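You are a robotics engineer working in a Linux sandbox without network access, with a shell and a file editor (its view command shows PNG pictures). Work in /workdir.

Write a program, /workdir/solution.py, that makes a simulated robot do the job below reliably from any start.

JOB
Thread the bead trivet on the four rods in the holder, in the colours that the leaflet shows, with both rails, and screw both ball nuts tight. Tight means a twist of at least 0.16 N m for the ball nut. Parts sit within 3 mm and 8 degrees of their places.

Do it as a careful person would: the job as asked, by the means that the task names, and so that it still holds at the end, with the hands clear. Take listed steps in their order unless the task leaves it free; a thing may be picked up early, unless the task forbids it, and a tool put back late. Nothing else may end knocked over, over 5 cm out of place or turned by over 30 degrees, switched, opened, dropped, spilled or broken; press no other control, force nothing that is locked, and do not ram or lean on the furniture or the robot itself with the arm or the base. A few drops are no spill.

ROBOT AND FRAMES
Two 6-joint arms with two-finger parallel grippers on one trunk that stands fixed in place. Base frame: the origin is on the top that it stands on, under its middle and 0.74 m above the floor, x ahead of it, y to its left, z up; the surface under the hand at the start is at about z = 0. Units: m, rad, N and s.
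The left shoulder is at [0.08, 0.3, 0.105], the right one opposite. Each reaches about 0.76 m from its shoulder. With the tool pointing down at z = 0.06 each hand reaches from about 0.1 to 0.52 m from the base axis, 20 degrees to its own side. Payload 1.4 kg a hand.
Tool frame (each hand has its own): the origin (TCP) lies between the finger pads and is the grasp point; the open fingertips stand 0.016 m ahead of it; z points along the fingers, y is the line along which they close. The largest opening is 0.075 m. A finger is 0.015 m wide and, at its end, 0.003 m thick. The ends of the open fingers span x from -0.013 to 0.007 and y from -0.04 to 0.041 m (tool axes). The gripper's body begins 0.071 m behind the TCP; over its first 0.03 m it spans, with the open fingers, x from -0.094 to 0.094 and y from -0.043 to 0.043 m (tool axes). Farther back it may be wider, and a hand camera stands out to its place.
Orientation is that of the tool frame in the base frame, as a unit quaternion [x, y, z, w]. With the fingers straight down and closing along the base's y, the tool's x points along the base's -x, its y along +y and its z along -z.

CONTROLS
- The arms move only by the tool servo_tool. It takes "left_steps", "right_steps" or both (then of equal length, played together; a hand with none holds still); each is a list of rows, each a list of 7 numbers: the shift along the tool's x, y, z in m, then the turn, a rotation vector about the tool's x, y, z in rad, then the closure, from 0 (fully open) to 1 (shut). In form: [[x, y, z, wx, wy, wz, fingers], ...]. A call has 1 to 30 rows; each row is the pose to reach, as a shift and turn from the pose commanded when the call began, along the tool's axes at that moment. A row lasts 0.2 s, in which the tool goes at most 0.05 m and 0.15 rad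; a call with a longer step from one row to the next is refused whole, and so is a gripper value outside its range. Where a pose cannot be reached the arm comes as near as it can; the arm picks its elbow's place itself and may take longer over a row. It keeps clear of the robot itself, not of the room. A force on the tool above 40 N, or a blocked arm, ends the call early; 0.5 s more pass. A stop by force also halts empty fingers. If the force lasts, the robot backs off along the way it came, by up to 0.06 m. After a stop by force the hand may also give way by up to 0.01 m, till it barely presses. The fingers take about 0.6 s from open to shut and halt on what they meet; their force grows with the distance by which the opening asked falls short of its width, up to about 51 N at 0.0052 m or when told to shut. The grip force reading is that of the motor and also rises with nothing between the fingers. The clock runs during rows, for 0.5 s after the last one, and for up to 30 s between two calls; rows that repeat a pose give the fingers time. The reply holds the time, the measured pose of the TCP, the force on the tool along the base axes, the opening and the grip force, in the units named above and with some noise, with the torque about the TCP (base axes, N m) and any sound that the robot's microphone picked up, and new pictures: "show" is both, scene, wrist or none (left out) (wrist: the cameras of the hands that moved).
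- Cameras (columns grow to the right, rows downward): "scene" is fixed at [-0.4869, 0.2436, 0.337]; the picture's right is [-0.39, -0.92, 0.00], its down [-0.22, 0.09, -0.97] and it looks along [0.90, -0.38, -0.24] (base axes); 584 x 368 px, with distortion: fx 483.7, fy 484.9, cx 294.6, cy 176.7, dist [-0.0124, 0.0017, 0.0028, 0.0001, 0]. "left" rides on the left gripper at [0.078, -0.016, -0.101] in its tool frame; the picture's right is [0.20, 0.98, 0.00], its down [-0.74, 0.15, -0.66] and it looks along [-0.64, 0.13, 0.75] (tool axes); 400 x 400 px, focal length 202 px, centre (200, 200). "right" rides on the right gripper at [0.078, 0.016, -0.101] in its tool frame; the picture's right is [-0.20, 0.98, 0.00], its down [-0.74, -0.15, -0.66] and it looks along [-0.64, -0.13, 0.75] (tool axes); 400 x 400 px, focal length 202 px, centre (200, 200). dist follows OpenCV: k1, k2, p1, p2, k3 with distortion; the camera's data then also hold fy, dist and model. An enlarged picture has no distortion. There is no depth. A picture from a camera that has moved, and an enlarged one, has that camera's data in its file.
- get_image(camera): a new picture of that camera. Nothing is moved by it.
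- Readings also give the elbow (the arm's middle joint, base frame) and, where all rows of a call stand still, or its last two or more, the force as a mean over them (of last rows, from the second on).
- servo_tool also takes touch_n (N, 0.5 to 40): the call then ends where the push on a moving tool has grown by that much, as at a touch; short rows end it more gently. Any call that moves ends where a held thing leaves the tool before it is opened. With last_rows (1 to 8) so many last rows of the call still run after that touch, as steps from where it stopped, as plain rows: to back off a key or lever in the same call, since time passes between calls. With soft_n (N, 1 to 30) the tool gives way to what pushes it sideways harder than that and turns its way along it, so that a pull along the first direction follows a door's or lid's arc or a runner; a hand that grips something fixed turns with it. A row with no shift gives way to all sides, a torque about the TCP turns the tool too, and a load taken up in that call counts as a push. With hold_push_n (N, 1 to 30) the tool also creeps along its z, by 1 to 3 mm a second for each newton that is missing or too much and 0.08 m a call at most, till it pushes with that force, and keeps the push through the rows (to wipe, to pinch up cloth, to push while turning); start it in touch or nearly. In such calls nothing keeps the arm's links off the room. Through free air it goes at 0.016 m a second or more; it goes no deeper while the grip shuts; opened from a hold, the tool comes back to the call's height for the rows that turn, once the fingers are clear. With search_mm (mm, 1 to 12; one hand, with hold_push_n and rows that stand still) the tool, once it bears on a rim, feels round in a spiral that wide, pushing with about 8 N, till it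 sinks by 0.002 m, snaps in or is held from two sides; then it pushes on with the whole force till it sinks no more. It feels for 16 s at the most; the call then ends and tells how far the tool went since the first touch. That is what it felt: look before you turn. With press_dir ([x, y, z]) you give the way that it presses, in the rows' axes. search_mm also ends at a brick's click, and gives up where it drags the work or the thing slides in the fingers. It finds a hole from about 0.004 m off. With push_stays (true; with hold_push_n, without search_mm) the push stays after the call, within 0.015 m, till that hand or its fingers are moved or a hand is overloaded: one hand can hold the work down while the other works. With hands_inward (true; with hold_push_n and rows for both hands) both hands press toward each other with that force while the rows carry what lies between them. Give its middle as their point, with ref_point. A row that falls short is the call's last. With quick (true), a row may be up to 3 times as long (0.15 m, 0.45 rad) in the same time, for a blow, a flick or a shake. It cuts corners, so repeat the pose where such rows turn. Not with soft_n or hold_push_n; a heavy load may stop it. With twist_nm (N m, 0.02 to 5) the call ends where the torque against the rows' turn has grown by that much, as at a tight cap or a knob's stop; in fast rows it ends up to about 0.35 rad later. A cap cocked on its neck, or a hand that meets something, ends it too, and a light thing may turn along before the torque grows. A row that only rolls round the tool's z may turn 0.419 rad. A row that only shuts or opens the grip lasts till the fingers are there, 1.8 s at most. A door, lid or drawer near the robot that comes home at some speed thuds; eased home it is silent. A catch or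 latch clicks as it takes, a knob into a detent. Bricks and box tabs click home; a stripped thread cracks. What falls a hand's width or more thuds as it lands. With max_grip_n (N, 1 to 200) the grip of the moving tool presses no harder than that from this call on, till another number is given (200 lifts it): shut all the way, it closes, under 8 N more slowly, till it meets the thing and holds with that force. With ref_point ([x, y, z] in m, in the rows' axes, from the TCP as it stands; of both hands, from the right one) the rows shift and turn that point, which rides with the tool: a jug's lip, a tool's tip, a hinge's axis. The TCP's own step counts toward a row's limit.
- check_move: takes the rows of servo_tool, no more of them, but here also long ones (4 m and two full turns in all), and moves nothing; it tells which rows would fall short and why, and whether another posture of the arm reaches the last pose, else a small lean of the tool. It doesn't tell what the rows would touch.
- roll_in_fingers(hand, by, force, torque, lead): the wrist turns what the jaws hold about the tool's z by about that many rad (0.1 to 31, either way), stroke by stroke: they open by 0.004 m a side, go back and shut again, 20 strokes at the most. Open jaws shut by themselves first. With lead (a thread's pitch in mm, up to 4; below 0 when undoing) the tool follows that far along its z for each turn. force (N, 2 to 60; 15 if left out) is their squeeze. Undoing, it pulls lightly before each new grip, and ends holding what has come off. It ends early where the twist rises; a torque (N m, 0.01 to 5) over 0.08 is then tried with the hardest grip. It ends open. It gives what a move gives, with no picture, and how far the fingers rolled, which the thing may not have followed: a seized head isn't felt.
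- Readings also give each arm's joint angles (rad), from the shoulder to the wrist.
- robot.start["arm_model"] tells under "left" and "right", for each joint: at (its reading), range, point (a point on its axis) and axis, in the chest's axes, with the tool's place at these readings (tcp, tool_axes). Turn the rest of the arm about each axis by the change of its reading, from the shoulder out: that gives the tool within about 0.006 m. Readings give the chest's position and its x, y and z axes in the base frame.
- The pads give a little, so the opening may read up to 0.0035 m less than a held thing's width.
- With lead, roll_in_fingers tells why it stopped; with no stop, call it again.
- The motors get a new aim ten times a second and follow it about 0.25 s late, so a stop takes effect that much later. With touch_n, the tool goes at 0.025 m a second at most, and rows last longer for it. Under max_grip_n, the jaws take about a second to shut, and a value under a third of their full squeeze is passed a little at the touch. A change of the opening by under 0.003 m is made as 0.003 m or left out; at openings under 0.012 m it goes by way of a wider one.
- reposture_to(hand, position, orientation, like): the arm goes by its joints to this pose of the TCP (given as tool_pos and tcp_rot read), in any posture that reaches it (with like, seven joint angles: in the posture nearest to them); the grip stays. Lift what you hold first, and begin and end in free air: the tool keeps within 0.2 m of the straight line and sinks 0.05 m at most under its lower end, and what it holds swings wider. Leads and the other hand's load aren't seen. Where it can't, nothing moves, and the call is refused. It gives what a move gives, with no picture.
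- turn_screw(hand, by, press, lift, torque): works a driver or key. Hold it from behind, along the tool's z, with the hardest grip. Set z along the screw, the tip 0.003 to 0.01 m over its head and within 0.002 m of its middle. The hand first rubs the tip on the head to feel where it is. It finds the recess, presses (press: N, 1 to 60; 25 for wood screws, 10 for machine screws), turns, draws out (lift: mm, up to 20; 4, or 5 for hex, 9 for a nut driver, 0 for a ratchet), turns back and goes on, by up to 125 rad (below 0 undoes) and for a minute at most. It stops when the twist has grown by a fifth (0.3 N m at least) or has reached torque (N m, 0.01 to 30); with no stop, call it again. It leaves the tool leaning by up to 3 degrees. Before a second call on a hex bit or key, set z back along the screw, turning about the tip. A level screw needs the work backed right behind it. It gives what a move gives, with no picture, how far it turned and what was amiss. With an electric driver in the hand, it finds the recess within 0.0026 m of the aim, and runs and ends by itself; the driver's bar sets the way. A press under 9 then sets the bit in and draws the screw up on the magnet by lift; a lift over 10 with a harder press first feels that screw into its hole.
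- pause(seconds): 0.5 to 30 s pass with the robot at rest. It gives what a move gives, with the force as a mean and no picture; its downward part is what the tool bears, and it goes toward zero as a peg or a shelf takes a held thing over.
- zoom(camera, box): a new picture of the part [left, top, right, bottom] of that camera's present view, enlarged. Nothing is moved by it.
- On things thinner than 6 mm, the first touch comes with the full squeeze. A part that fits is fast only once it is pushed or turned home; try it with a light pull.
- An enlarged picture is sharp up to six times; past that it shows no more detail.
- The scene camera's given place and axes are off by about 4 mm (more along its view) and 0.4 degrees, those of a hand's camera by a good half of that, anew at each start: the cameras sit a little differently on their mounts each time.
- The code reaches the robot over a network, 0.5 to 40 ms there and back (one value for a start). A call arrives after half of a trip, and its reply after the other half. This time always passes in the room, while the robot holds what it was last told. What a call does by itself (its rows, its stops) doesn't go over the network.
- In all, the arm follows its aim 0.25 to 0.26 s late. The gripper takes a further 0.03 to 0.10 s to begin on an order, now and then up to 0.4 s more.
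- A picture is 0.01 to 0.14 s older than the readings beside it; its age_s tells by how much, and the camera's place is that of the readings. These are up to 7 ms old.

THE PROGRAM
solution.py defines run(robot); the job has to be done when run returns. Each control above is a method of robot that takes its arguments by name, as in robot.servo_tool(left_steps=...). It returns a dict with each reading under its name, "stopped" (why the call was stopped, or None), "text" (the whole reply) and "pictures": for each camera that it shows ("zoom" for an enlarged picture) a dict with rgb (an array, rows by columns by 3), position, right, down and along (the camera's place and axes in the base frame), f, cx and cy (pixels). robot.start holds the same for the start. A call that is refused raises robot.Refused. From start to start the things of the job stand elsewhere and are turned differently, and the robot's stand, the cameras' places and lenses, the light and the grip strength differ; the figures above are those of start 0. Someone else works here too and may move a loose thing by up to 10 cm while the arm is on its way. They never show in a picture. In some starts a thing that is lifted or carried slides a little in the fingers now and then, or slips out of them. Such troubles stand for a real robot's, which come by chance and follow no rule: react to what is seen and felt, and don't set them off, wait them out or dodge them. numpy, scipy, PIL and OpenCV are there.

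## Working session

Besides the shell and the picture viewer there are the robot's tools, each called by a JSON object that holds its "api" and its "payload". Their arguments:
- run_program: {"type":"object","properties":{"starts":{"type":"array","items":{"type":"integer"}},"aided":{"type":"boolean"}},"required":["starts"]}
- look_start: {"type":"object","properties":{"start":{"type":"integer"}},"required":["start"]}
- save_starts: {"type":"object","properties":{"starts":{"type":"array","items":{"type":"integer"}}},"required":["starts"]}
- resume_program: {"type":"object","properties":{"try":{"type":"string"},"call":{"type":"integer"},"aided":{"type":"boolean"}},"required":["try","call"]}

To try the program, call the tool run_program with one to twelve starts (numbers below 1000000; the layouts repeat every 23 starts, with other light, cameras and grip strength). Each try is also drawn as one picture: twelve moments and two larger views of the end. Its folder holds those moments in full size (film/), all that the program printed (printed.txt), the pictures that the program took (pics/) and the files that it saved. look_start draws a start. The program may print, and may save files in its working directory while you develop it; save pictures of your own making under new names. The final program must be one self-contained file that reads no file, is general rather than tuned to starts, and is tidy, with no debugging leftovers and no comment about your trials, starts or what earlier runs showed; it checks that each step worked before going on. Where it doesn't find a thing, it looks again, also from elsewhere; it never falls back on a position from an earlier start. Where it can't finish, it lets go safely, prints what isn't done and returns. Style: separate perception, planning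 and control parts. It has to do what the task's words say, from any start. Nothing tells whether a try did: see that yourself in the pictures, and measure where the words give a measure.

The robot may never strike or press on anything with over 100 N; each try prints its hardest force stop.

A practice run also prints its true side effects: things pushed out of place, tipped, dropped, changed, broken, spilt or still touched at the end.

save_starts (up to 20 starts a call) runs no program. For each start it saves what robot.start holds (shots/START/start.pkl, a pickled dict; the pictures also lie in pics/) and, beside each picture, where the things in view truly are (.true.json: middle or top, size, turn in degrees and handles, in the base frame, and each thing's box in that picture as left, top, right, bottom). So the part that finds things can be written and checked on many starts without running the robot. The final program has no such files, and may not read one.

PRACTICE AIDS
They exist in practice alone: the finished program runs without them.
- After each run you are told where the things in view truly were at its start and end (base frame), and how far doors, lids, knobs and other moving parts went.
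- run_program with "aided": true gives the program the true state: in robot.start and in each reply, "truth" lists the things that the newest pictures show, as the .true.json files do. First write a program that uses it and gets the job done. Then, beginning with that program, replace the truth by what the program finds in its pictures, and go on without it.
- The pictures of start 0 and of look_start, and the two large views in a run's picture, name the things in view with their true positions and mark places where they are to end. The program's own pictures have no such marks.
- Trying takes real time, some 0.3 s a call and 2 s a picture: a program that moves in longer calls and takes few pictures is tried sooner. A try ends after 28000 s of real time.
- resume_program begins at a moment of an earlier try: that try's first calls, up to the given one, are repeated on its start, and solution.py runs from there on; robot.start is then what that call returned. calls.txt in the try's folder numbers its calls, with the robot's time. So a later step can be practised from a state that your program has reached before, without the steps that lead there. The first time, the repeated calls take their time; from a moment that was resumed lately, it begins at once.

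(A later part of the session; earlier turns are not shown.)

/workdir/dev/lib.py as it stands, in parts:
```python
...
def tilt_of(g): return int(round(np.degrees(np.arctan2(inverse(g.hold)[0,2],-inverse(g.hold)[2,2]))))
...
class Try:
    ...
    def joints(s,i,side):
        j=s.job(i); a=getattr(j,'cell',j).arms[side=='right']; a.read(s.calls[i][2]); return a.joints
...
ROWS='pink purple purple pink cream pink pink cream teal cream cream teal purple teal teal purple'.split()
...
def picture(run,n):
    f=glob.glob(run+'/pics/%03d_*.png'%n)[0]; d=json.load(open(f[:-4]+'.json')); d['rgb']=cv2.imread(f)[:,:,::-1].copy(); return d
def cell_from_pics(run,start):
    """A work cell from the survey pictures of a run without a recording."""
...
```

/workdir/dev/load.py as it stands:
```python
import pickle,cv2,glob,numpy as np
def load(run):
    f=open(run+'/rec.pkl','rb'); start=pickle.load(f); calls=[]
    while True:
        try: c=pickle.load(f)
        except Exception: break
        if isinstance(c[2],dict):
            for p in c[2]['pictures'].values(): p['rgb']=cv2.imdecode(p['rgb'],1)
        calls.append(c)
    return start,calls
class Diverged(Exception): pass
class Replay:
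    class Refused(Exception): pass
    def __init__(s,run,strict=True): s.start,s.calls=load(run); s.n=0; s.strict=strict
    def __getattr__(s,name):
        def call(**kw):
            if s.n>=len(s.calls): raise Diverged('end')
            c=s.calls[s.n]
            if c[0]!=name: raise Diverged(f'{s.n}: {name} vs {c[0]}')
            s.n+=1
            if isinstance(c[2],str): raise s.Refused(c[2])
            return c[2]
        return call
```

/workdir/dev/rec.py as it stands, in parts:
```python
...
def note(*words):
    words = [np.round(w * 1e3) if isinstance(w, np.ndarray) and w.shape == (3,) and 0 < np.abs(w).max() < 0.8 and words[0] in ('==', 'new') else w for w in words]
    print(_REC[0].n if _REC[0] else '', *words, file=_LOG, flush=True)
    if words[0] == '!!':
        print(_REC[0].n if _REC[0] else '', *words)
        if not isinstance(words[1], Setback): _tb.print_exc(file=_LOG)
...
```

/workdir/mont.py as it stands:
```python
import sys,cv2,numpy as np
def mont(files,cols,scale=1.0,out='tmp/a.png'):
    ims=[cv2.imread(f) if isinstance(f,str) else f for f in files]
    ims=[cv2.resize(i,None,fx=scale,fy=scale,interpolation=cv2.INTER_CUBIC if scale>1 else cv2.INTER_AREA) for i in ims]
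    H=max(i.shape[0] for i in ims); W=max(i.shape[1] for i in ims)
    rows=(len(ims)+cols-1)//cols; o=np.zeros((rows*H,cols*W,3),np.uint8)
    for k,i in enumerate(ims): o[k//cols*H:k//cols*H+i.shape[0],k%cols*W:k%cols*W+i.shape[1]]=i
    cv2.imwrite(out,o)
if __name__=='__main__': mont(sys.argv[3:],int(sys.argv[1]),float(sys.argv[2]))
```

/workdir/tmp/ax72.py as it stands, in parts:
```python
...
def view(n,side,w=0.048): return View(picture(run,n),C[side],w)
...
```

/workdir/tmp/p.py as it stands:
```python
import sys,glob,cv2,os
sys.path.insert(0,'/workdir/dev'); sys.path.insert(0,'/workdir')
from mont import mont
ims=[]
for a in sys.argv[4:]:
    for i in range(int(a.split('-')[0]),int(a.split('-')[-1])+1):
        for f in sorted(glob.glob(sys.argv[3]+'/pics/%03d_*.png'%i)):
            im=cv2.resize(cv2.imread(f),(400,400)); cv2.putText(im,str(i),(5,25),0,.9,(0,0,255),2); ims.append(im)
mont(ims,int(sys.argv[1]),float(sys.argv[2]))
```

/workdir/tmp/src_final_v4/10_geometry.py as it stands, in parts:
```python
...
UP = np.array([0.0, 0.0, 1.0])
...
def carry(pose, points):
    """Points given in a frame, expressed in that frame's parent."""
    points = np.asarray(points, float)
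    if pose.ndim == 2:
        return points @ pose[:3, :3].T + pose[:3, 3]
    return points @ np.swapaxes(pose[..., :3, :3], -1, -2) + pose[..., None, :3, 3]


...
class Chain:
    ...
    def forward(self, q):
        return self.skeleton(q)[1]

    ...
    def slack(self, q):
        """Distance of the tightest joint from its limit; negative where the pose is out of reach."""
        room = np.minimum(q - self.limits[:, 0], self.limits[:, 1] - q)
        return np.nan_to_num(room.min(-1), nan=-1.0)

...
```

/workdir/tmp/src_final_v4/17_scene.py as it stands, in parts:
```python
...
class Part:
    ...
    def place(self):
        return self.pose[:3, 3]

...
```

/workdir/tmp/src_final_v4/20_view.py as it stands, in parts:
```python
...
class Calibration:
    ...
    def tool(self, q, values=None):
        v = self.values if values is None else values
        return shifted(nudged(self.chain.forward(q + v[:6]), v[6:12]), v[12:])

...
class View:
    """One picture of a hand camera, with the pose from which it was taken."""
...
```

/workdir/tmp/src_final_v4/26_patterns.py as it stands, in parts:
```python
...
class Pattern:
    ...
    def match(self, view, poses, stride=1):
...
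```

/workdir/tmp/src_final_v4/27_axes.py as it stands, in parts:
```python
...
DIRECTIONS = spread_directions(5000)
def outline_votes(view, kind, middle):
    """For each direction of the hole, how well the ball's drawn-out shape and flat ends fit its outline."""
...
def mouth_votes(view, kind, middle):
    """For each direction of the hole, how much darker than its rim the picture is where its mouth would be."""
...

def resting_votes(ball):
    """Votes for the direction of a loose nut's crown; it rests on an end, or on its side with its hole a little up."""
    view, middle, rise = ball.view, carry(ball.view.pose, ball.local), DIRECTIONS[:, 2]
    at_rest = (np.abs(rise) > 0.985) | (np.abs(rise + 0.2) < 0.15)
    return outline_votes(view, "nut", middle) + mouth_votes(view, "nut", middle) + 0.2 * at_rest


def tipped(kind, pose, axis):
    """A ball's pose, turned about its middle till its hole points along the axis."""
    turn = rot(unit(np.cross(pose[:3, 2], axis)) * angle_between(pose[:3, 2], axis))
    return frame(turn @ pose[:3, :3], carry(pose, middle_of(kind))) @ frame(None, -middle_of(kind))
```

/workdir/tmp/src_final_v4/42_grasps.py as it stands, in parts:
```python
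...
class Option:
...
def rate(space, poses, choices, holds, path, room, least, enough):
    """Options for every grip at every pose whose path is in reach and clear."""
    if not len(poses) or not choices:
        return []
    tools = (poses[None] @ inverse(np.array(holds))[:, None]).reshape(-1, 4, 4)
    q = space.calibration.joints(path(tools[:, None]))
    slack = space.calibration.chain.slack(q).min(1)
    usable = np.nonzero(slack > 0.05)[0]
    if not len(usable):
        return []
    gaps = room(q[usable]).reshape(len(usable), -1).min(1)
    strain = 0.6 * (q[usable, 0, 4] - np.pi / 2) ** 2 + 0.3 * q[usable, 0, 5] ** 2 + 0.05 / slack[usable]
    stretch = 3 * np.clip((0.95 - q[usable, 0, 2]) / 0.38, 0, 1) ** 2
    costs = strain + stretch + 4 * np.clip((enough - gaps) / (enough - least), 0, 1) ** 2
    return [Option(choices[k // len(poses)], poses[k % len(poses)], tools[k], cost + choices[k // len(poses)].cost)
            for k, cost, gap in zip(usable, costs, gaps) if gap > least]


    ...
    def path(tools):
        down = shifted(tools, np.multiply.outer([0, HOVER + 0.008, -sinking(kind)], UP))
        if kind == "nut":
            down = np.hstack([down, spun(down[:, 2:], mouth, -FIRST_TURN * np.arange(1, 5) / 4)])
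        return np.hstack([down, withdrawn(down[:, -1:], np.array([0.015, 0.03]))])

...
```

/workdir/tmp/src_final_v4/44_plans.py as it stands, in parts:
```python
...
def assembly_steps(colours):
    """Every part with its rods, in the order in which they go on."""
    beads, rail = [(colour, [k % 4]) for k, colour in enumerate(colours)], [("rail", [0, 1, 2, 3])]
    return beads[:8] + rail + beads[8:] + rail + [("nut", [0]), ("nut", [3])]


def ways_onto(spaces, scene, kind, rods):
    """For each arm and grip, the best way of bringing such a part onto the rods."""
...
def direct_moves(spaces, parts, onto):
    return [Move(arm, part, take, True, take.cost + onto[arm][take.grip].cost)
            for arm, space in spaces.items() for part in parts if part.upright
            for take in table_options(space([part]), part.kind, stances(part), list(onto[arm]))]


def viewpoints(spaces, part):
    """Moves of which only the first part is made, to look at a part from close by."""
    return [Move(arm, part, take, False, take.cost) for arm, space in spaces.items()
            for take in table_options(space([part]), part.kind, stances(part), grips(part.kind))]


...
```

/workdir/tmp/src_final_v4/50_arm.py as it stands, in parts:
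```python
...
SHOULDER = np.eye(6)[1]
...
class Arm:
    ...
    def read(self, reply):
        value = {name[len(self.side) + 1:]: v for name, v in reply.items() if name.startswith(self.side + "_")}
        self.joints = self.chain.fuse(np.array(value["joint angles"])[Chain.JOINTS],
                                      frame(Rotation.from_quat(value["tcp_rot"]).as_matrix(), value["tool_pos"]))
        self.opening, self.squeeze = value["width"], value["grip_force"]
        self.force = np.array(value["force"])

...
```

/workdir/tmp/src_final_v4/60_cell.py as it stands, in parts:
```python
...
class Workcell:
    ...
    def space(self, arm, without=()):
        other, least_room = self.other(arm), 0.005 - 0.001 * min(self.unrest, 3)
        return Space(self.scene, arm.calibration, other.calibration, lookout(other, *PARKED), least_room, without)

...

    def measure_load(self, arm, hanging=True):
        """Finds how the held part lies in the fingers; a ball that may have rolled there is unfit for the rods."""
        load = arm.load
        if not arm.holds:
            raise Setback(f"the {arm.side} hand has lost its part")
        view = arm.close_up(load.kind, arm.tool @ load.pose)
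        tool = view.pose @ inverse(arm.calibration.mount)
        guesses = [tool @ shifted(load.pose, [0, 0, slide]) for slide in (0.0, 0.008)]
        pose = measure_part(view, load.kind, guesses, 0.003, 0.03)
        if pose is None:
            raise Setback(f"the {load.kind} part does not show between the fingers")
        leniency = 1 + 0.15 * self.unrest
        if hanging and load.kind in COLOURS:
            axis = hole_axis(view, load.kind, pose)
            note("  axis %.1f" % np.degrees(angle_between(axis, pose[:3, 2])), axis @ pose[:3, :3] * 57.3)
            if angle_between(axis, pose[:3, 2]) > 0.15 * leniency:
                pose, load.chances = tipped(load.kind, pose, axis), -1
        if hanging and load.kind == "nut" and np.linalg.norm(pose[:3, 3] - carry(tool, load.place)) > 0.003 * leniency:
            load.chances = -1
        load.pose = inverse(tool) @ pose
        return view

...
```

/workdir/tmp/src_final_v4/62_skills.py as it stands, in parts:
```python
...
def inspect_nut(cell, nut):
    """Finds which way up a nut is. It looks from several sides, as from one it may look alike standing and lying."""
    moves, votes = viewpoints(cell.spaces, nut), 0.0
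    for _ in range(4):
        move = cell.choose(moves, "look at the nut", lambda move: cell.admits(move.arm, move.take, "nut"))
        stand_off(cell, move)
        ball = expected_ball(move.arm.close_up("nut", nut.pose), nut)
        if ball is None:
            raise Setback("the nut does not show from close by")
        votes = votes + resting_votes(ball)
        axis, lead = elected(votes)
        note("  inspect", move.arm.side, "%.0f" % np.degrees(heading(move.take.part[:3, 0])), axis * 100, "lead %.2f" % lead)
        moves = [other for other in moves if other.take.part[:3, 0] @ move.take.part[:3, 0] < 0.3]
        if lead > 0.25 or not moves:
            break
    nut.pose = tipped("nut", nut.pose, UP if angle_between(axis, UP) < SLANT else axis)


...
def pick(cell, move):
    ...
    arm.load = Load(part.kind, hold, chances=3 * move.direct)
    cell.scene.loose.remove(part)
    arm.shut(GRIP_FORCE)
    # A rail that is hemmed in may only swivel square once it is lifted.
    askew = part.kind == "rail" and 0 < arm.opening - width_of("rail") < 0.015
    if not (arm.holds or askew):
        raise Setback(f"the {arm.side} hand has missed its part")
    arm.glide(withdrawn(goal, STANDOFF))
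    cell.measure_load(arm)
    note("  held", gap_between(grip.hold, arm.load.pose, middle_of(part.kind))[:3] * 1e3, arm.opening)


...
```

```bash
cd /workdir && python3 - <<'E'
def sub(p,old,new):
    s=open(p).read(); assert s.count(old)==1,(p,old); open(p,'w').write(s.replace(old,new))
s=open('src/27_axes.py').read()
old=s[s.index('def resting_votes(ball):'):s.index('def tipped(')]
sub('src/27_axes.py',old,'''def crown_votes(ball):
    """Votes for the direction from a loose nut's hole to its crown."""
    middle = carry(ball.view.pose, ball.local)
    return outline_votes(ball.view, "nut", middle) + mouth_votes(ball.view, "nut", middle)


''')
sub('src/62_skills.py','moves, votes = viewpoints(cell.spaces, nut), 0.0','moves, votes = viewpoints(cell.spaces, nut), 0.1 * (DIRECTIONS @ UP > 0.985)')
sub('src/62_skills.py','votes + resting_votes(ball)','votes + crown_votes(ball)')
sub('src/62_skills.py','''    cell.measure_load(arm)
    note("  held"''','''    cell.measure_load(arm, play=0.003)
    note("  held"''')
sub('src/60_cell.py','def measure_load(self, arm, hanging=True):','def measure_load(self, arm, hanging=True, play=0.0014):')
sub('src/60_cell.py','> 0.003 * leniency:','> play * leniency:')
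E
python3 - <<'E'
import glob,json,sys
run='/workdir/runs/042_start67'
fs=sorted(glob.glob(run+'/pics/*.json'),key=lambda f:int(f.split('/')[-1].split('_')[0]))
calls=[l.split() for l in open(run+'/calls.txt')]
pc=[c for c in calls if c[3] in('get_image','zoom')]
m={int(c[0]):f.split('/')[-1][:-5] for c,f in zip(pc,fs[3:])}
s=''
for c in calls:
    n=int(c[0])
    if 600<float(c[1])<1000: s+= ('['+m[n].replace('_zoom','z').replace('_left','L').replace('_right','R')+']') if n in m else {'servo_tool':'s','reposture_to':'r','check_move':''}[c[3]]
print(s)
E
```

```text
rrs[661z][662z]s[664z][665z]ss[668z]s[672L][673z]srs[677z]ssss[682z]srrs[688z][689z]sss[696z]ssssss[705L][706z]srs[710z]rrs[714z]ssss[719z]srrs[725z][726z]srs[731z][732z]s[734z][735z]ss[738z]s[742L][743z]srs[747z]ssss[752z]srrs[758z][759z]srs[763z][764z]s[766z][767z]ss[770z]s[775L][776z]srs[780z]ssss[785z]srrs[791z][792z]srs[796z][797z]s[799z][800z]ss[803z]s[807L][808z]srsrrsrrs[819z]rrsrrsrrs[829z]rrsrrsrrs[839z]ssssss[847L]s[850L]s[853L]s[856L][857z][858z]s[862L][863z][864z]s[867L][868z][869z]ss[874R]s[877R]s[880R]s[883R][884z][885z]s[888R][889z][890z]s[893R][894z][895z]ss[901L][902z]srsrrsrrs[913z]rrsrrsrrs[923z]rrsrrsrrs[933z]ssssss[941L]s[944L]s[947L]s[951L][952z][953z]s[956L][957z][958z]s[961L][962z][963z]ss[968R]s[971R]s[974R]s[977R][978z][979z]s[982R][983z][984z]s[987R][988z][989z]s[993R][994z]srs[998z]sssss[1005z]ssrs[1011z][1012z]srs[1016z][1017z]ss[1020z][1021z]ss[1024z]ss[1030L][1031z]srsrrsrrs[1041z]rrsrrsrrs[1051z]ssss[1057z]srrs[1063z][1064z]srsrrs[1071z][1072z]s[1074z][1075z]ss[1078z]
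```

```bash
cd /workdir && python3 tmp/p.py 6 0.66 runs/042_start67 807-850 901-944 993-1011 1030-1057; sed -n '754,795p' runs/042_start67/calls.txt | tr '\n' ';'
```

```text
754 740.2 s check_move;755 743.5 s servo_tool;756 743.5 s get_image;757 744.0 s zoom;758 745.2 s servo_tool;759 746.0 s reposture_to;760 747.1 s servo_tool;761 747.8 s reposture_to;762 748.5 s reposture_to;763 749.6 s servo_tool;764 750.4 s reposture_to;765 751.1 s reposture_to;766 752.2 s servo_tool;767 752.2 s zoom;768 753.0 s reposture_to;769 753.7 s reposture_to;770 754.8 s servo_tool;771 755.5 s reposture_to;772 756.3 s reposture_to;773 757.4 s servo_tool;774 758.1 s reposture_to;775 758.9 s reposture_to;776 760.0 s servo_tool;777 760.0 s zoom;778 760.8 s reposture_to;779 761.5 s reposture_to;780 762.6 s servo_tool;781 763.3 s reposture_to;782 764.1 s reposture_to;783 765.4 s servo_tool;784 766.1 s reposture_to;785 766.9 s reposture_to;786 768.2 s servo_tool;787 768.2 s zoom;788 770.9 s servo_tool;789 772.2 s servo_tool;790 773.6 s servo_tool;791 774.9 s servo_tool;792 775.8 s servo_tool;793 775.9 s check_move;794 778.4 s servo_tool;795 778.4 s get_image;
```

View /workdir/tmp/a.png

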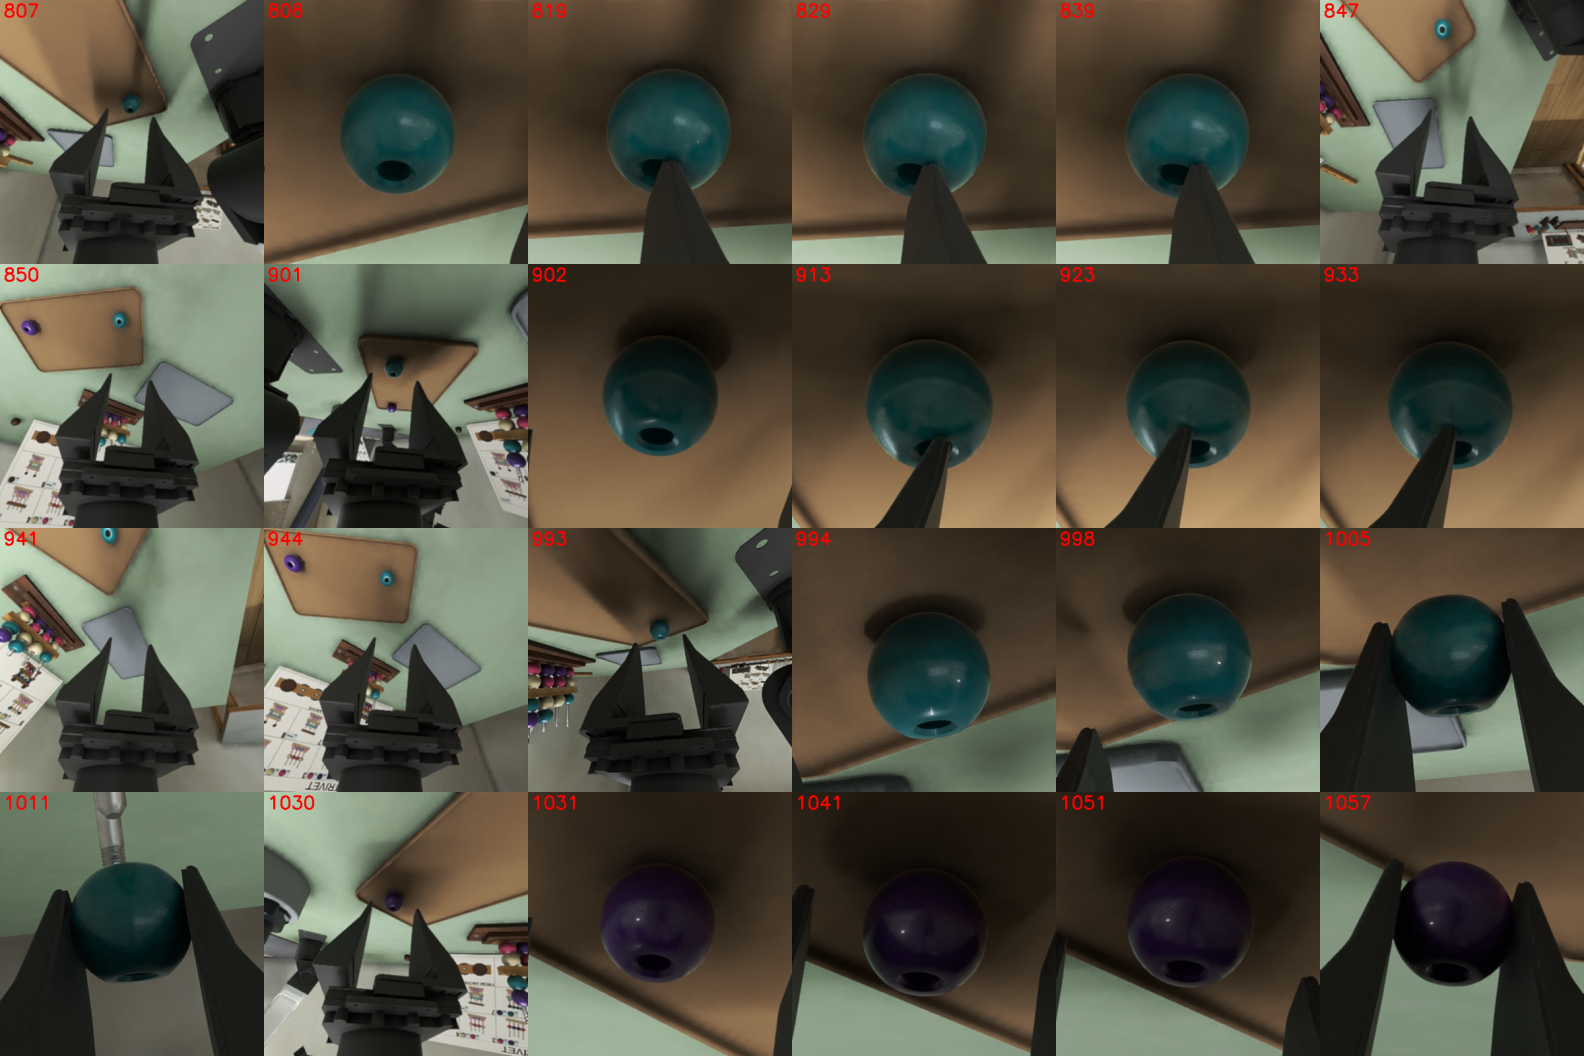

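```bash
cd /workdir && grep -n "class Chain" -A95 src/10_geometry.py | head -120; cat tmp/plan_all.py; grep -n "SHOULDER\b" src/*.py
```

```text
94:class Chain:
95-    """Closed-form kinematics of one arm: a yaw joint, three pitch joints, a swing and a roll."""
96-
97-    JOINTS = [0, 1, 3, 4, 5, 6]
98-    SQUARE = np.array([0.0, 0.0, np.pi / 2, np.pi / 2, np.pi / 2, 0.0])
99-    LEAST_BEND = 0.52  # with a straighter elbow the tool's reading no longer fixes the posture
100-
101-    def __init__(self, model, chest):
102-        turns = self.SQUARE - np.array(model["at"])[self.JOINTS]
103-        motion, points, axes = np.eye(4), [], []
104-        for joint, turn in zip(self.JOINTS, turns):
105-            point, axis = np.array(model["point"][joint]) + chest, unit(model["axis"][joint])
106-            points.append(carry(motion, point))
107-            axes.append(motion[:3, :3] @ axis)
108-            motion = motion @ frame(rot(axis * turn), point - rot(axis * turn) @ point)
109-        flat = np.array([1.0, 0.0, 1.0])
110-        wrist = np.array([points[5][0], points[0][1], points[4][2]])
111-        self.limits = np.array(model["range"])[self.JOINTS]
112-        self.limits[2, 0] = self.LEAST_BEND
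113-        self.signs = np.sign([axes[0][2], axes[1][1], axes[2][1], axes[3][1], axes[4][0], axes[5][2]])
114-        self.foot = points[0] * [1.0, 1.0, 0.0]
115-        self.links = [(b - a) * flat for a, b in zip([self.foot] + points[1:4], points[1:4] + [wrist])]
116-        self.tool = frame(hand_axes(0.0, 0.0), (carry(motion, np.array(model["tcp"]) + chest) - wrist) * flat)
117-
118-    def skeleton(self, q):
119-        """Shoulder, elbow, forearm end and wrist, and the pose of the tool."""
120-        a = (np.asarray(q) - self.SQUARE) * self.signs
121-        axes = about(2, a[..., 0])
122-        points = [self.foot + axes @ self.links[0]]
123-        for k in (1, 2, 3):
124-            axes = axes @ about(1, a[..., k])
125-            points.append(points[-1] + axes @ self.links[k])
126-        axes = axes @ about(0, a[..., 4]) @ about(2, a[..., 5])
127-        return np.stack(points, -2), frame(axes, points[-1]) @ self.tool
128-
129-    def forward(self, q):
130-        return self.skeleton(q)[1]
131-
132-    def solve(self, pose):
133-        """Joint angles for tool poses, elbow up; NaN where the arm is too short."""
134-        wrist = pose @ inverse(self.tool)
135-        reach = wrist[..., :3, 3] - self.foot
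136-        yaw = heading(reach)
137-        axes = about(2, -yaw) @ wrist[..., :3, :3]
138-        pitch = np.arctan2(axes[..., 0, 2], axes[..., 2, 2])
139-        swing = -np.arcsin(np.clip(axes[..., 1, 2], -1.0, 1.0))
140-        roll = np.arctan2(axes[..., 1, 0], axes[..., 1, 1])
141-        shoulder, upper, fore, drop = (link[0] + 1j * link[2] for link in self.links)
142-        span = np.hypot(reach[..., 0], reach[..., 1]) + 1j * reach[..., 2]
143-        span = span - shoulder - drop * np.exp(-1j * pitch)
144-        cosine = (abs(span) ** 2 + abs(upper) ** 2 - abs(fore) ** 2) / (2 * abs(span) * abs(upper))
145-        spread = np.where(np.abs(cosine) < 1, np.arccos(np.clip(cosine, -1.0, 1.0)), np.nan)
146-        first = np.angle(upper) - np.angle(span) - spread
147-        with np.errstate(invalid="ignore"):
148-            second = wrap(np.angle(fore) - np.angle(span - upper * np.exp(-1j * first)) - first)
149-        a = np.stack([yaw, first, second, pitch - first - second, swing, roll], -1)
150-        return self.SQUARE + a * self.signs
151-
152-    def slack(self, q):
153-        """Distance of the tightest joint from its limit; negative where the pose is out of reach."""
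154-        room = np.minimum(q - self.limits[:, 0], self.limits[:, 1] - q)
155-        return np.nan_to_num(room.min(-1), nan=-1.0)
156-
157-    def jacobian(self, q, point=(0.0, 0.0, 0.0)):
158-        """Shift of a point of the tool (rows 0-2) and turn of the tool (rows 3-5) per joint."""
159-        step = 1e-5
160-        here, there = self.forward(q), self.forward(q + step * np.eye(6))
161-        shift = carry(there, [point])[:, 0] - carry(here, point)
162-        return np.hstack([shift, rotvec(there[:, :3, :3] @ here[:3, :3].T)]).T / step
163-
164-    def fuse(self, q, pose):
165-        """The joint angles that agree best with both the joints' and the tool's readings."""
166-        error = gap_between(self.forward(q), pose)
167-        weights = np.repeat([8.0, 1.0], 3)
168-        design = np.vstack([self.jacobian(q) * weights[:, None], np.eye(6)])
169-        return q + np.linalg.lstsq(design, np.r_[error * weights, np.zeros(6)], rcond=None)[0]
import sys; sys.path.insert(0,'/workdir/dev')
from lib import *
for run in SURVEYS[int(sys.argv[1])::2]:
    cell=fake_cell(run); sc=cell.scene; out=[]; t0=time.time(); tmax=0
    for kind,rods in assembly_steps(ROWS):
        for rep in range(3):
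            t=time.time()
            parts=[p for p in sc.loose if p.kind==kind]
            onto=ways_onto(cell.spaces,sc,kind,rods)
            moves=direct_moves(cell.spaces,parts,onto) or relay_moves(cell.spaces,sc,parts,onto)
            tmax=max(tmax,time.time()-t)
            if not moves: out.append(kind+':NONE'); break
            m=cell.choose(moves,''); sc.loose.remove(m.part)
            if m.direct:
                o=rod_options(cell.space(m.arm),sc.holder,kind,rods,[Grip(m.take.grip.hold,m.take.grip.hold)])
                out.append('%s%s%d/%.0f'%(kind[:2],m.arm.side[0].upper(),tilt_of(m.take.grip),m.cost)); break
            t=time.time()
            handy=handy_spots(cell.spaces,sc,kind,ways_onto(cell.spaces,sc,kind,rods))
            o=ways_down(cell.space(m.arm),sc,Load(kind,m.take.grip.hold),handy); tmax=max(tmax,time.time()-t)
            if not o: out.append('NOPUT'); break
            put=cell.choose(o,''); sc.loose.append(Part(kind,put.part)); out.append('(%s%s %.0f)'%(kind[:2],m.arm.side[0].upper(),m.cost))
        sc.threaded.append((kind,rods))
        if kind=='nut':
            st=nut_strokes(cell.spaces,sc.holder@sc.stack()[-1].pose)
            if st: s=cell.choose(st,''); out.append('[%s %d %.0f]'%(s.arm.side,tilt_of(s),np.degrees(s.first-s.last)))
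            else: out.append('[NOSTROKE]')
    print(run.split('_')[-1],'%.0fs max %.1f'%(time.time()-t0,tmax),' '.join(out),flush=True)
src/50_arm.py:29:SHOULDER = np.eye(6)[1]
src/50_arm.py:213:            q = q + SHOULDER * rise / self.chain.jacobian(q, point)[2, 1]
```

```bash
cd /workdir && python3 - <<'E'
def sub(p,old,new):
    s=open(p).read(); assert s.count(old)==1,(p,old); open(p,'w').write(s.replace(old,new))
sub('src/50_arm.py','SHOULDER = np.eye(6)[1]\n','')
sub('src/10_geometry.py','class Chain:','SHOULDER = np.eye(6)[1]\n\n\nclass Chain:')
sub('src/10_geometry.py','''    def fuse(self, q, pose):''','''    def drift(self, q):
        """How far the fingers move along their closing line for each metre that the shoulder alone lowers them."""
        here = self.forward(q)
        swing = (self.forward(q + 0.01 * SHOULDER) - here)[..., :3, 3]
        return np.abs((swing * here[..., :3, 1]).sum(-1) / swing[..., 2])

    def fuse(self, q, pose):''')
sub('src/42_grasps.py','''    costs = strain + stretch + 4 *''','''    graze = GRAZE * np.clip(space.calibration.chain.drift(q[usable, 0]) - 0.55, 0, 1)
    costs = strain + stretch + graze + 4 *''')
E
sed -n 80,100p src/10_geometry.py
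sed -e "s/^for run in SURVEYS.*/GRAZE=float(sys.argv[1])\nfor run in SURVEYS:/" -e "s/out.append('%s%s%d\/%.0f'%(kind\[:2\],m.arm.side\[0\].upper(),tilt_of(m.take.grip),m.cost)); break/d=m.arm.chain.drift(m.arm.calibration.joints(m.take.tool)); out+=['%d%s%s%d\/%.1f~%.2f'%(len(sc.threaded),kind[:2],m.arm.side[0].upper(),tilt_of(m.take.grip),m.cost,d)]*int(d>.55 or m.cost>4); break/" tmp/plan_all.py > tmp/plan_drift.py
(timeout 560 python3 tmp/plan_drift.py 0 > tmp/o1.txt 2>&1 &); timeout 560 python3 tmp/plan_drift.py 8 > tmp/o2.txt 2>&1; sleep 5; paste -d'\n' tmp/o1.txt tmp/o2.txt | cut -c1-220
```

```text
def wrap(angle, period=2 * np.pi):
    return (angle + period / 2) % period - period / 2


def angle_between(a, b):
    return np.arccos(np.clip(np.sum(unit(a) * unit(b), -1), -1.0, 1.0))


def hand_axes(yaw, tilt, lean=0.0):
    """Tool axes for fingers that point down, tilted toward the heading yaw and leaned sideways."""
    return about(2, yaw) @ about(1, -np.asarray(tilt)) @ about(0, lean) @ np.diag([-1.0, 1.0, -1.0])


SHOULDER = np.eye(6)[1]


class Chain:
    """Closed-form kinematics of one arm: a yaw joint, three pitch joints, a swing and a roll."""

    JOINTS = [0, 1, 3, 4, 5, 6]
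Traceback (most recent call last):
Traceback (most recent call last):
  File "/workdir/tmp/plan_drift.py", line 10, in <module>
  File "/workdir/tmp/plan_drift.py", line 10, in <module>
    onto=ways_onto(cell.spaces,sc,kind,rods)
  File "/workdir/src/44_plans.py", line 50, in ways_onto
  File "/workdir/src/44_plans.py", line 50, in ways_onto
    options = rod_options(space([]), scene.holder, kind, rods, direct)
  File "/workdir/src/42_grasps.py", line 146, in rod_options
  File "/workdir/src/42_grasps.py", line 146, in rod_options
    options = rate(space, turned(kind, mouth), choices, [grip.hold for grip in choices],
  File "/workdir/src/42_grasps.py", line 119, in rate
  File "/workdir/src/42_grasps.py", line 119, in rate
    graze = GRAZE * np.clip(space.calibration.chain.drift(q[usable, 0]) - 0.55, 0, 1)
NameError: name 'GRAZE' is not defined
NameError: name 'GRAZE' is not defined
```

```bash
cd /workdir && sed -i 's/^GRAZE=float(sys.argv\[1\])/import lib; lib.GRAZE=float(sys.argv[1])/' tmp/plan_drift.py && export OMP_NUM_THREADS=1 OPENBLAS_NUM_THREADS=1; (timeout 500 python3 tmp/plan_drift.py 0 > tmp/o1.txt 2>&1 &); timeout 500 python3 tmp/plan_drift.py 8 > tmp/o2.txt 2>&1; sleep 8; paste -d'\n' tmp/o1.txt tmp/o2.txt | cut -c1-220
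```

```text
start0 12s max 3.4 (raL 2) (raR 9) 17raL40/5.3~0.02 [right 20 130] 19nuL35/4.1~0.04 [right 20 135]
start0 12s max 3.5 (raL 2) (raR 9) 17raL40/5.3~0.02 [right 20 130] 19nuL35/4.1~0.04 [right 20 135]
start2 4s max 0.3 17raL40/6.5~0.31 [right 25 135] 19nuL40/4.3~0.22 [left 30 130]
start2 4s max 0.3 17raL40/6.5~0.31 [right 25 135] 19nuL40/4.3~0.22 [left 30 130]
start4 5s max 0.5 (raR 9) 17raL40/5.4~0.07 [right 20 130] [right 20 130]
start4 5s max 0.5 (raR 9) 17raL40/5.4~0.07 [right 20 130] [right 20 130]
start7 8s max 1.9 (raR 6) 17raL40/5.3~0.06 [right 20 130] [right 20 135]
start7 8s max 1.9 (raR 6) 17raL40/5.3~0.06 [right 20 130] [right 20 135]
start8 6s max 1.5 6piR35/4.0~0.08 15teR35/4.1~0.01 (raR 6) 17raL40/5.3~0.09 [right 25 130] [right 20 130]
start8 6s max 1.5 6piR35/4.0~0.08 15teR35/4.1~0.01 (raR 6) 17raL40/5.3~0.09 [right 25 130] [right 20 130]
start9 7s max 1.1 8raL30/4.0~0.50 (raR 9) 17raL40/5.3~0.06 [right 20 130] [right 20 135]
start9 7s max 1.2 8raL30/4.0~0.50 (raR 9) 17raL40/5.3~0.06 [right 20 130] [right 20 135]
start11 23s max 6.8 (raL 4) (raL 9) 17raR40/5.4~0.13 [left 20 135] (nuR 12) [left 25 135]
start11 23s max 6.7 (raL 4) (raL 9) 17raR40/5.4~0.13 [left 20 135] (nuR 12) [left 25 135]
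start12 7s max 2.4 8raL30/4.0~0.04 (raR 6) 17raL40/5.3~0.06 [right 20 125] [right 20 130]
start12 7s max 2.2 8raL30/4.0~0.04 (raR 6) 17raL40/5.3~0.06 [right 20 125] [right 20 130]
start15 6s max 0.9 8raR40/4.8~0.14 (raL 8) 17raR40/5.6~0.10 [left 20 130] [left 25 135]
start15 6s max 0.9 8raR40/4.8~0.14 (raL 8) 17raR40/5.6~0.10 [left 20 130] [left 25 135]
start16 5s max 0.7 (raR 7) 17raL40/5.5~0.25 [right 35 130] [right 35 135]
start16 5s max 0.7 (raR 7) 17raL40/5.5~0.25 [right 35 130] [right 35 135]
start18 11s max 3.2 (raL 6) 17raR15/4.0~0.05 [right 20 130] [right 20 130]
start18 11s max 3.2 (raL 6) 17raR15/4.0~0.05 [right 20 130] [right 20 130]
start19 5s max 0.4 17raR40/7.3~0.24 [right 20 130] [right 20 130]
start19 5s max 0.4 17raR40/7.3~0.24 [right 20 130] [right 20 130]
```

```bash
cd /workdir && cat > tmp/d67.py <<'E'
import sys; sys.path.insert(0,'dev')
from lib import *
import lib
np.set_printoptions(precision=3)
run='runs/042_start67'
cell=cell_from_pics(run,67); sc=cell.scene
C={a.side:a.calibration for a in cell.arms}
for n in (819,913,998,1041):
    v=View(picture(run,n),C['left'],.048); print(n,v.joints,'drift %.2f'%C['left'].chain.drift(v.joints),C['left'].tool(v.joints)[:3,3],C['left'].chain.slack(v.joints))
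sc.threaded=assembly_steps(ROWS)[:15]
part=min(sc.loose,key=lambda p:np.linalg.norm(p.place[:2]-[.176,.225])); print(part.kind,part.place)
sc.loose=[p for p in sc.loose if p is part or p.kind in('nut','rail')]
for g in (0,8):
    lib.GRAZE=g
    onto=ways_onto(cell.spaces,sc,'teal',[2]); moves=sorted(direct_moves(cell.spaces,[part],onto),key=lambda m:m.cost)
    print(g,['%s%d/%.1f~%.2f'%(m.arm.side[0],tilt_of(m.take.grip),m.cost,m.arm.chain.drift(m.arm.calibration.joints(m.take.tool))) for m in moves[:14]])
E
python3 tmp/d67.py
```

```text
misfit 0.001559042753731297
819 [ 0.788 -0.713  2.588  0.992  1.921  1.453] drift 0.61 [0.177 0.211 0.051] 0.4667489269812517
913 [ 0.295 -0.721  2.598  1.01   1.128 -1.663] drift 0.65 [0.195 0.232 0.052] 0.3965261481320017
998 [ 1.106 -0.22   2.414  1.298  2.267  1.742] drift 0.27 [0.178 0.235 0.056] 0.23811417491575715
1041 [ 1.278 -0.338  2.499  0.451  1.618  0.016] drift 0.02 [0.135 0.076 0.036] 0.5548771280622997
teal [0.163 0.231 0.004]
0 ['l20/1.9~0.76', 'l20/2.1~0.79', 'l15/2.3~0.75', 'l20/2.3~0.74', 'l25/2.4~0.77', 'l15/2.4~0.77', 'l15/2.5~0.75', 'l15/2.5~0.76', 'l20/2.5~0.76', 'l25/2.6~0.80', 'l20/2.7~0.76', 'l25/2.9~0.79', 'l15/3.1~0.74', 'l15/3.2~0.72']
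8 ['r40/3.3~0.01', 'r40/3.4~0.05', 'l20/3.6~0.76', 'l20/3.9~0.74', 'l15/3.9~0.75', 'l20/3.9~0.79', 'l15/4.0~0.75', 'l25/4.2~0.77', 'l20/4.2~0.76', 'l15/4.2~0.77', 'l15/4.2~0.76', 'r40/4.3~0.02', 'l20/4.4~0.76', 'l15/4.5~0.72']
```

```bash
cd /workdir && python3 - <<'E'
def sub(p,old,new):
    s=open(p).read(); assert s.count(old)==1,(p,old); open(p,'w').write(s.replace(old,new))
sub('src/42_grasps.py','graze = GRAZE * np.clip(space.calibration.chain.drift(q[usable, 0]) - 0.55, 0, 1)','graze = 15 * np.clip(space.calibration.chain.drift(q[usable, 0]) - 0.5, 0, 0.5)')
sub('src/10_geometry.py','SHOULDER = np.eye(6)[1]\n\n\nclass Chain:','SHOULDER = np.eye(6)[1]\n\n\nclass Chain:')
E
sed -n 1,12p src/10_geometry.py; python3 - <<'E'
import re
s=open('/workdir/src/10_geometry.py').read()
print([l for l in s.split('\n') if re.match(r'[A-Z_, ]+ =|# ---',l)])
E
export OMP_NUM_THREADS=1 OPENBLAS_NUM_THREADS=1; (timeout 500 python3 tmp/plan_all.py 0 > tmp/o1.txt 2>&1 &); timeout 500 python3 tmp/plan_all.py 1 > tmp/o2.txt 2>&1; sleep 25; cat tmp/o1.txt tmp/o2.txt | cut -c1-260;  python3 tmp/p.py 6 0.66 runs/042_start75 1-2 >/dev/null 2>&1; python3 - <<'E'
import glob,json,sys
run='/workdir/runs/042_start75'
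fs=sorted(glob.glob(run+'/pics/*.json'),key=lambda f:int(f.split('/')[-1].split('_')[0]))
calls=[l.split() for l in open(run+'/calls.txt')]
pc=[c for c in calls if c[3] in('get_image','zoom')]
m={int(c[0]):f.split('/')[-1][:-5] for c,f in zip(pc,fs[3:])}
s=''
for c in calls:
    n=int(c[0])
    if 300<float(c[1])<440 or 670<float(c[1])<820: s+= ('['+m[n].replace('_zoom','z').replace('_left','L').replace('_right','R')+']') if n in m else {'servo_tool':'s','reposture_to':'r','check_move':''}[c[3]]
print(s)
E
```

```text
# ======================================================================================
# Geometry and kinematics
# ======================================================================================

UP = np.array([0.0, 0.0, 1.0])


def unit(v):
    v = np.asarray(v, float)
    return v / np.maximum(np.linalg.norm(v, axis=-1, keepdims=True), 1e-12)
['UP = np.array([0.0, 0.0, 1.0])', 'SHOULDER = np.eye(6)[1]', '    JOINTS = [0, 1, 3, 4, 5, 6]', '    SQUARE = np.array([0.0, 0.0, np.pi / 2, np.pi / 2, np.pi / 2, 0.0])', "    LEAST_BEND = 0.52  # with a straighter elbow the tool's reading no longer fixes the posture"]
start0 13s max 3.7 piR20/1 puR20/1 puR15/1 piR20/1 crR20/1 piR20/1 piL30/2 crR20/1 (raL 2) raL30/2 teR20/0 crR20/1 crR15/1 teR20/1 puR20/1 teR20/1 teR15/1 puL30/2 (raR 9) raL40/5 nuR15/2 [right 20 130] nuL35/4 [right 20 135]
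start4 6s max 0.6 piR25/1 puR20/1 puR20/1 piR20/1 crR25/1 piR20/2 piL30/2 crR20/1 raL35/2 teR20/0 crR20/1 crR20/2 teR20/1 puR20/1 teR20/1 teR30/3 puR25/1 (raR 9) raL40/5 nuR20/2 [right 20 130] nuR15/2 [right 20 130]
start8 7s max 1.7 piR20/1 puR20/1 puL30/1 piR25/1 crR20/1 piR25/2 piR35/4 crR20/1 raL35/2 teR20/1 crR20/1 crR20/2 teR25/1 puR20/1 teR25/1 teR35/4 puR30/1 (raR 6) raL40/5 nuR20/2 [right 25 130] nuR15/2 [right 20 130]
start11 27s max 7.7 piL20/1 puL20/1 puL20/1 piL20/1 crL20/1 piL15/2 piL25/1 crL20/0 (raL 4) raR40/3 teL20/1 crL20/1 crL20/2 teL20/0 puL20/1 teL20/1 teL20/1 puL25/1 (raL 9) raR40/5 nuL15/2 [left 20 135] (nuR 12) nuL20/2 [left 25 135]
start15 7s max 1.2 piL20/1 puL20/1 puL25/1 piL25/1 crL20/1 piL15/2 piL20/1 crL20/1 raR40/5 teL20/1 crL20/2 crL20/2 teL20/0 puL20/1 teL20/1 teL20/1 puL25/1 (raL 8) raR40/6 nuL20/2 [left 20 130] nuL20/3 [left 25 135]
start2 5s max 0.3 piR25/1 puL25/1 puR25/1 piL25/1 crR20/1 piR20/1 piR20/1 crL25/1 raL30/2 teR20/0 crL25/1 crL25/1 teR20/0 puR30/1 teR20/1 teR20/1 puL20/1 raL40/7 nuR15/2 [right 25 135] nuL40/4 [left 30 130]
start7 8s max 2.1 piR20/1 puR20/1 puR20/2 piR20/1 crR20/1 piR25/2 piR20/2 crR20/1 raL35/2 teR20/1 crR20/1 crR20/1 teR20/1 puR20/1 teR20/1 teR20/1 puR20/1 (raR 6) raL40/5 nuR20/2 [right 20 130] nuR15/2 [right 20 135]
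start9 7s max 1.3 piR20/1 puR20/1 puR20/2 piR20/1 crR20/1 piR25/1 piR20/2 crR20/1 raL30/4 teR20/1 crR25/1 crR20/2 teR20/1 puR20/1 teR20/1 teR20/1 puR20/1 (raR 9) raL40/5 nuR20/2 [right 20 130] nuL35/3 [right 20 135]
start12 8s max 2.6 piR25/1 puR25/1 puR25/1 piR20/1 crR20/1 piR25/2 piR25/3 crR20/1 raL30/4 teR20/1 crR20/1 crR25/2 teR20/1 puR20/1 teR25/1 teR30/2 puR25/1 (raR 6) raL40/5 nuR20/2 [right 20 125] nuL35/3 [right 20 130]
start16 6s max 1.0 piR25/1 puR25/1 puL30/2 piR25/1 crR25/1 piR25/2 piR25/3 crR25/1 raL30/2 teR25/1 crR25/1 crL30/1 teR25/1 puR25/1 teR25/1 teR25/3 puR20/1 (raR 7) raL40/5 nuR20/3 [right 35 130] nuR30/4 [right 35 135]
start19 6s max 0.5 piR20/0 puR15/1 puR25/1 piR20/1 crR20/1 piR15/1 piL25/2 crL25/1 raR20/2 teR20/0 crL30/1 crL25/2 teR20/0 puR35/2 teR20/1 teR20/1 puL25/1 raR40/7 nuR15/2 [right 20 130] nuL25/3 [right 20 130]
ss[323z][324z]ss[328z]s[332L][333z]srs[337z]sss[341z]srrs[348z][349z]srs[353z][354z]s[356z][357z]ss[360z]ss[367R][368z]srs[372z]sss[379L][380z]srs[384z]sssss[391z]srrs[397z][398z]rrsrrsrrsrrsrrs[415z][416z]rrsrrsrrsrrsrrsrrs[436z][437z]rrs[441z][442z]rrs[446z][447z]s[449z][450z]ss[453z]ss[460R][461z]srs[465z]sss[469z]srrs[475z][476z]sss[732L][733z]srs[738z]sss[742z]srrs[748z][749z]srsrrs[756z][757z]s[759z][760z]ss[763z]ss[769R]ss[775L]s[778L]s[781L]s[784L][785z][786z]s[789L][790z][791z]s[794L][795z][796z]ss[801R]s[804R]s[807R]s[810R][811z][812z]s[815R][816z][817z]s[820R][821z][822z]s[827R][828z]srs[832z]sssss[838z]srrs[844z][845z]rrsrrsrrsrrsrrsrrs[864z][865z]rrsrrsrrs[876z][877z]s[879z][880z]ss[883z]s[887R][888z]
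```

```bash
cd /workdir && python3 - <<'E'
def sub(p,old,new):
    s=open(p).read(); assert s.count(old)==1,(p,old); open(p,'w').write(s.replace(old,new))
sub('src/10_geometry.py','SHOULDER = np.eye(6)[1]\n\n\nclass Chain:','class Chain:')
sub('src/10_geometry.py','UP = np.array([0.0, 0.0, 1.0])\n','UP = np.array([0.0, 0.0, 1.0])\nSHOULDER = np.eye(6)[1]\n')
E
./build.sh && python3 dev/lint.py | grep -v "unused local"; diff tmp/final_v4.py solution.py; cp solution.py tmp/final_v5.py; rm -rf tmp/src_final_v5; cp -r src tmp/src_final_v5
```

```text
unused globals ['run']
unused members []
stored only []
long lines [] lines 2563
23a24
> SHOULDER = np.eye(6)[1]
179a181,186
>     def drift(self, q):
>         """How far the fingers move along their closing line for each metre that the shoulder alone lowers them."""
>         here = self.forward(q)
>         swing = (self.forward(q + 0.01 * SHOULDER) - here)[..., :3, 3]
>         return np.abs((swing * here[..., :3, 1]).sum(-1) / swing[..., 2])
> 
865,869c872,875
< def resting_votes(ball):
<     """Votes for the direction of a loose nut's crown; it rests on an end, or on its side with its hole a little up."""
<     view, middle, rise = ball.view, carry(ball.view.pose, ball.local), DIRECTIONS[:, 2]
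<     at_rest = (np.abs(rise) > 0.985) | (np.abs(rise + 0.2) < 0.15)
<     return outline_votes(view, "nut", middle) + mouth_votes(view, "nut", middle) + 0.2 * at_rest
---
> def crown_votes(ball):
>     """Votes for the direction from a loose nut's hole to its crown."""
>     middle = carry(ball.view.pose, ball.local)
>     return outline_votes(ball.view, "nut", middle) + mouth_votes(ball.view, "nut", middle)
1463c1469,1470
<     costs = strain + stretch + 4 * np.clip((enough - gaps) / (enough - least), 0, 1) ** 2
---
>     graze = 15 * np.clip(space.calibration.chain.drift(q[usable, 0]) - 0.5, 0, 0.5)
>     costs = strain + stretch + graze + 4 * np.clip((enough - gaps) / (enough - least), 0, 1) ** 2
1674d1680
< SHOULDER = np.eye(6)[1]
2100c2106
<     def measure_load(self, arm, hanging=True):
---
>     def measure_load(self, arm, hanging=True, play=0.0014):
2116c2122
<         if hanging and load.kind == "nut" and np.linalg.norm(pose[:3, 3] - carry(tool, load.place)) > 0.003 * leniency:
---
>         if hanging and load.kind == "nut" and np.linalg.norm(pose[:3, 3] - carry(tool, load.place)) > play * leniency:
2158c2164
<     moves, votes = viewpoints(cell.spaces, nut), 0.0
---
>     moves, votes = viewpoints(cell.spaces, nut), 0.1 * (DIRECTIONS @ UP > 0.985)
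2165c2171
<         votes = votes + resting_votes(ball)
---
>         votes = votes + crown_votes(ball)
2210c2216
<     cell.measure_load(arm)
---
>     cell.measure_load(arm, play=0.003)
```

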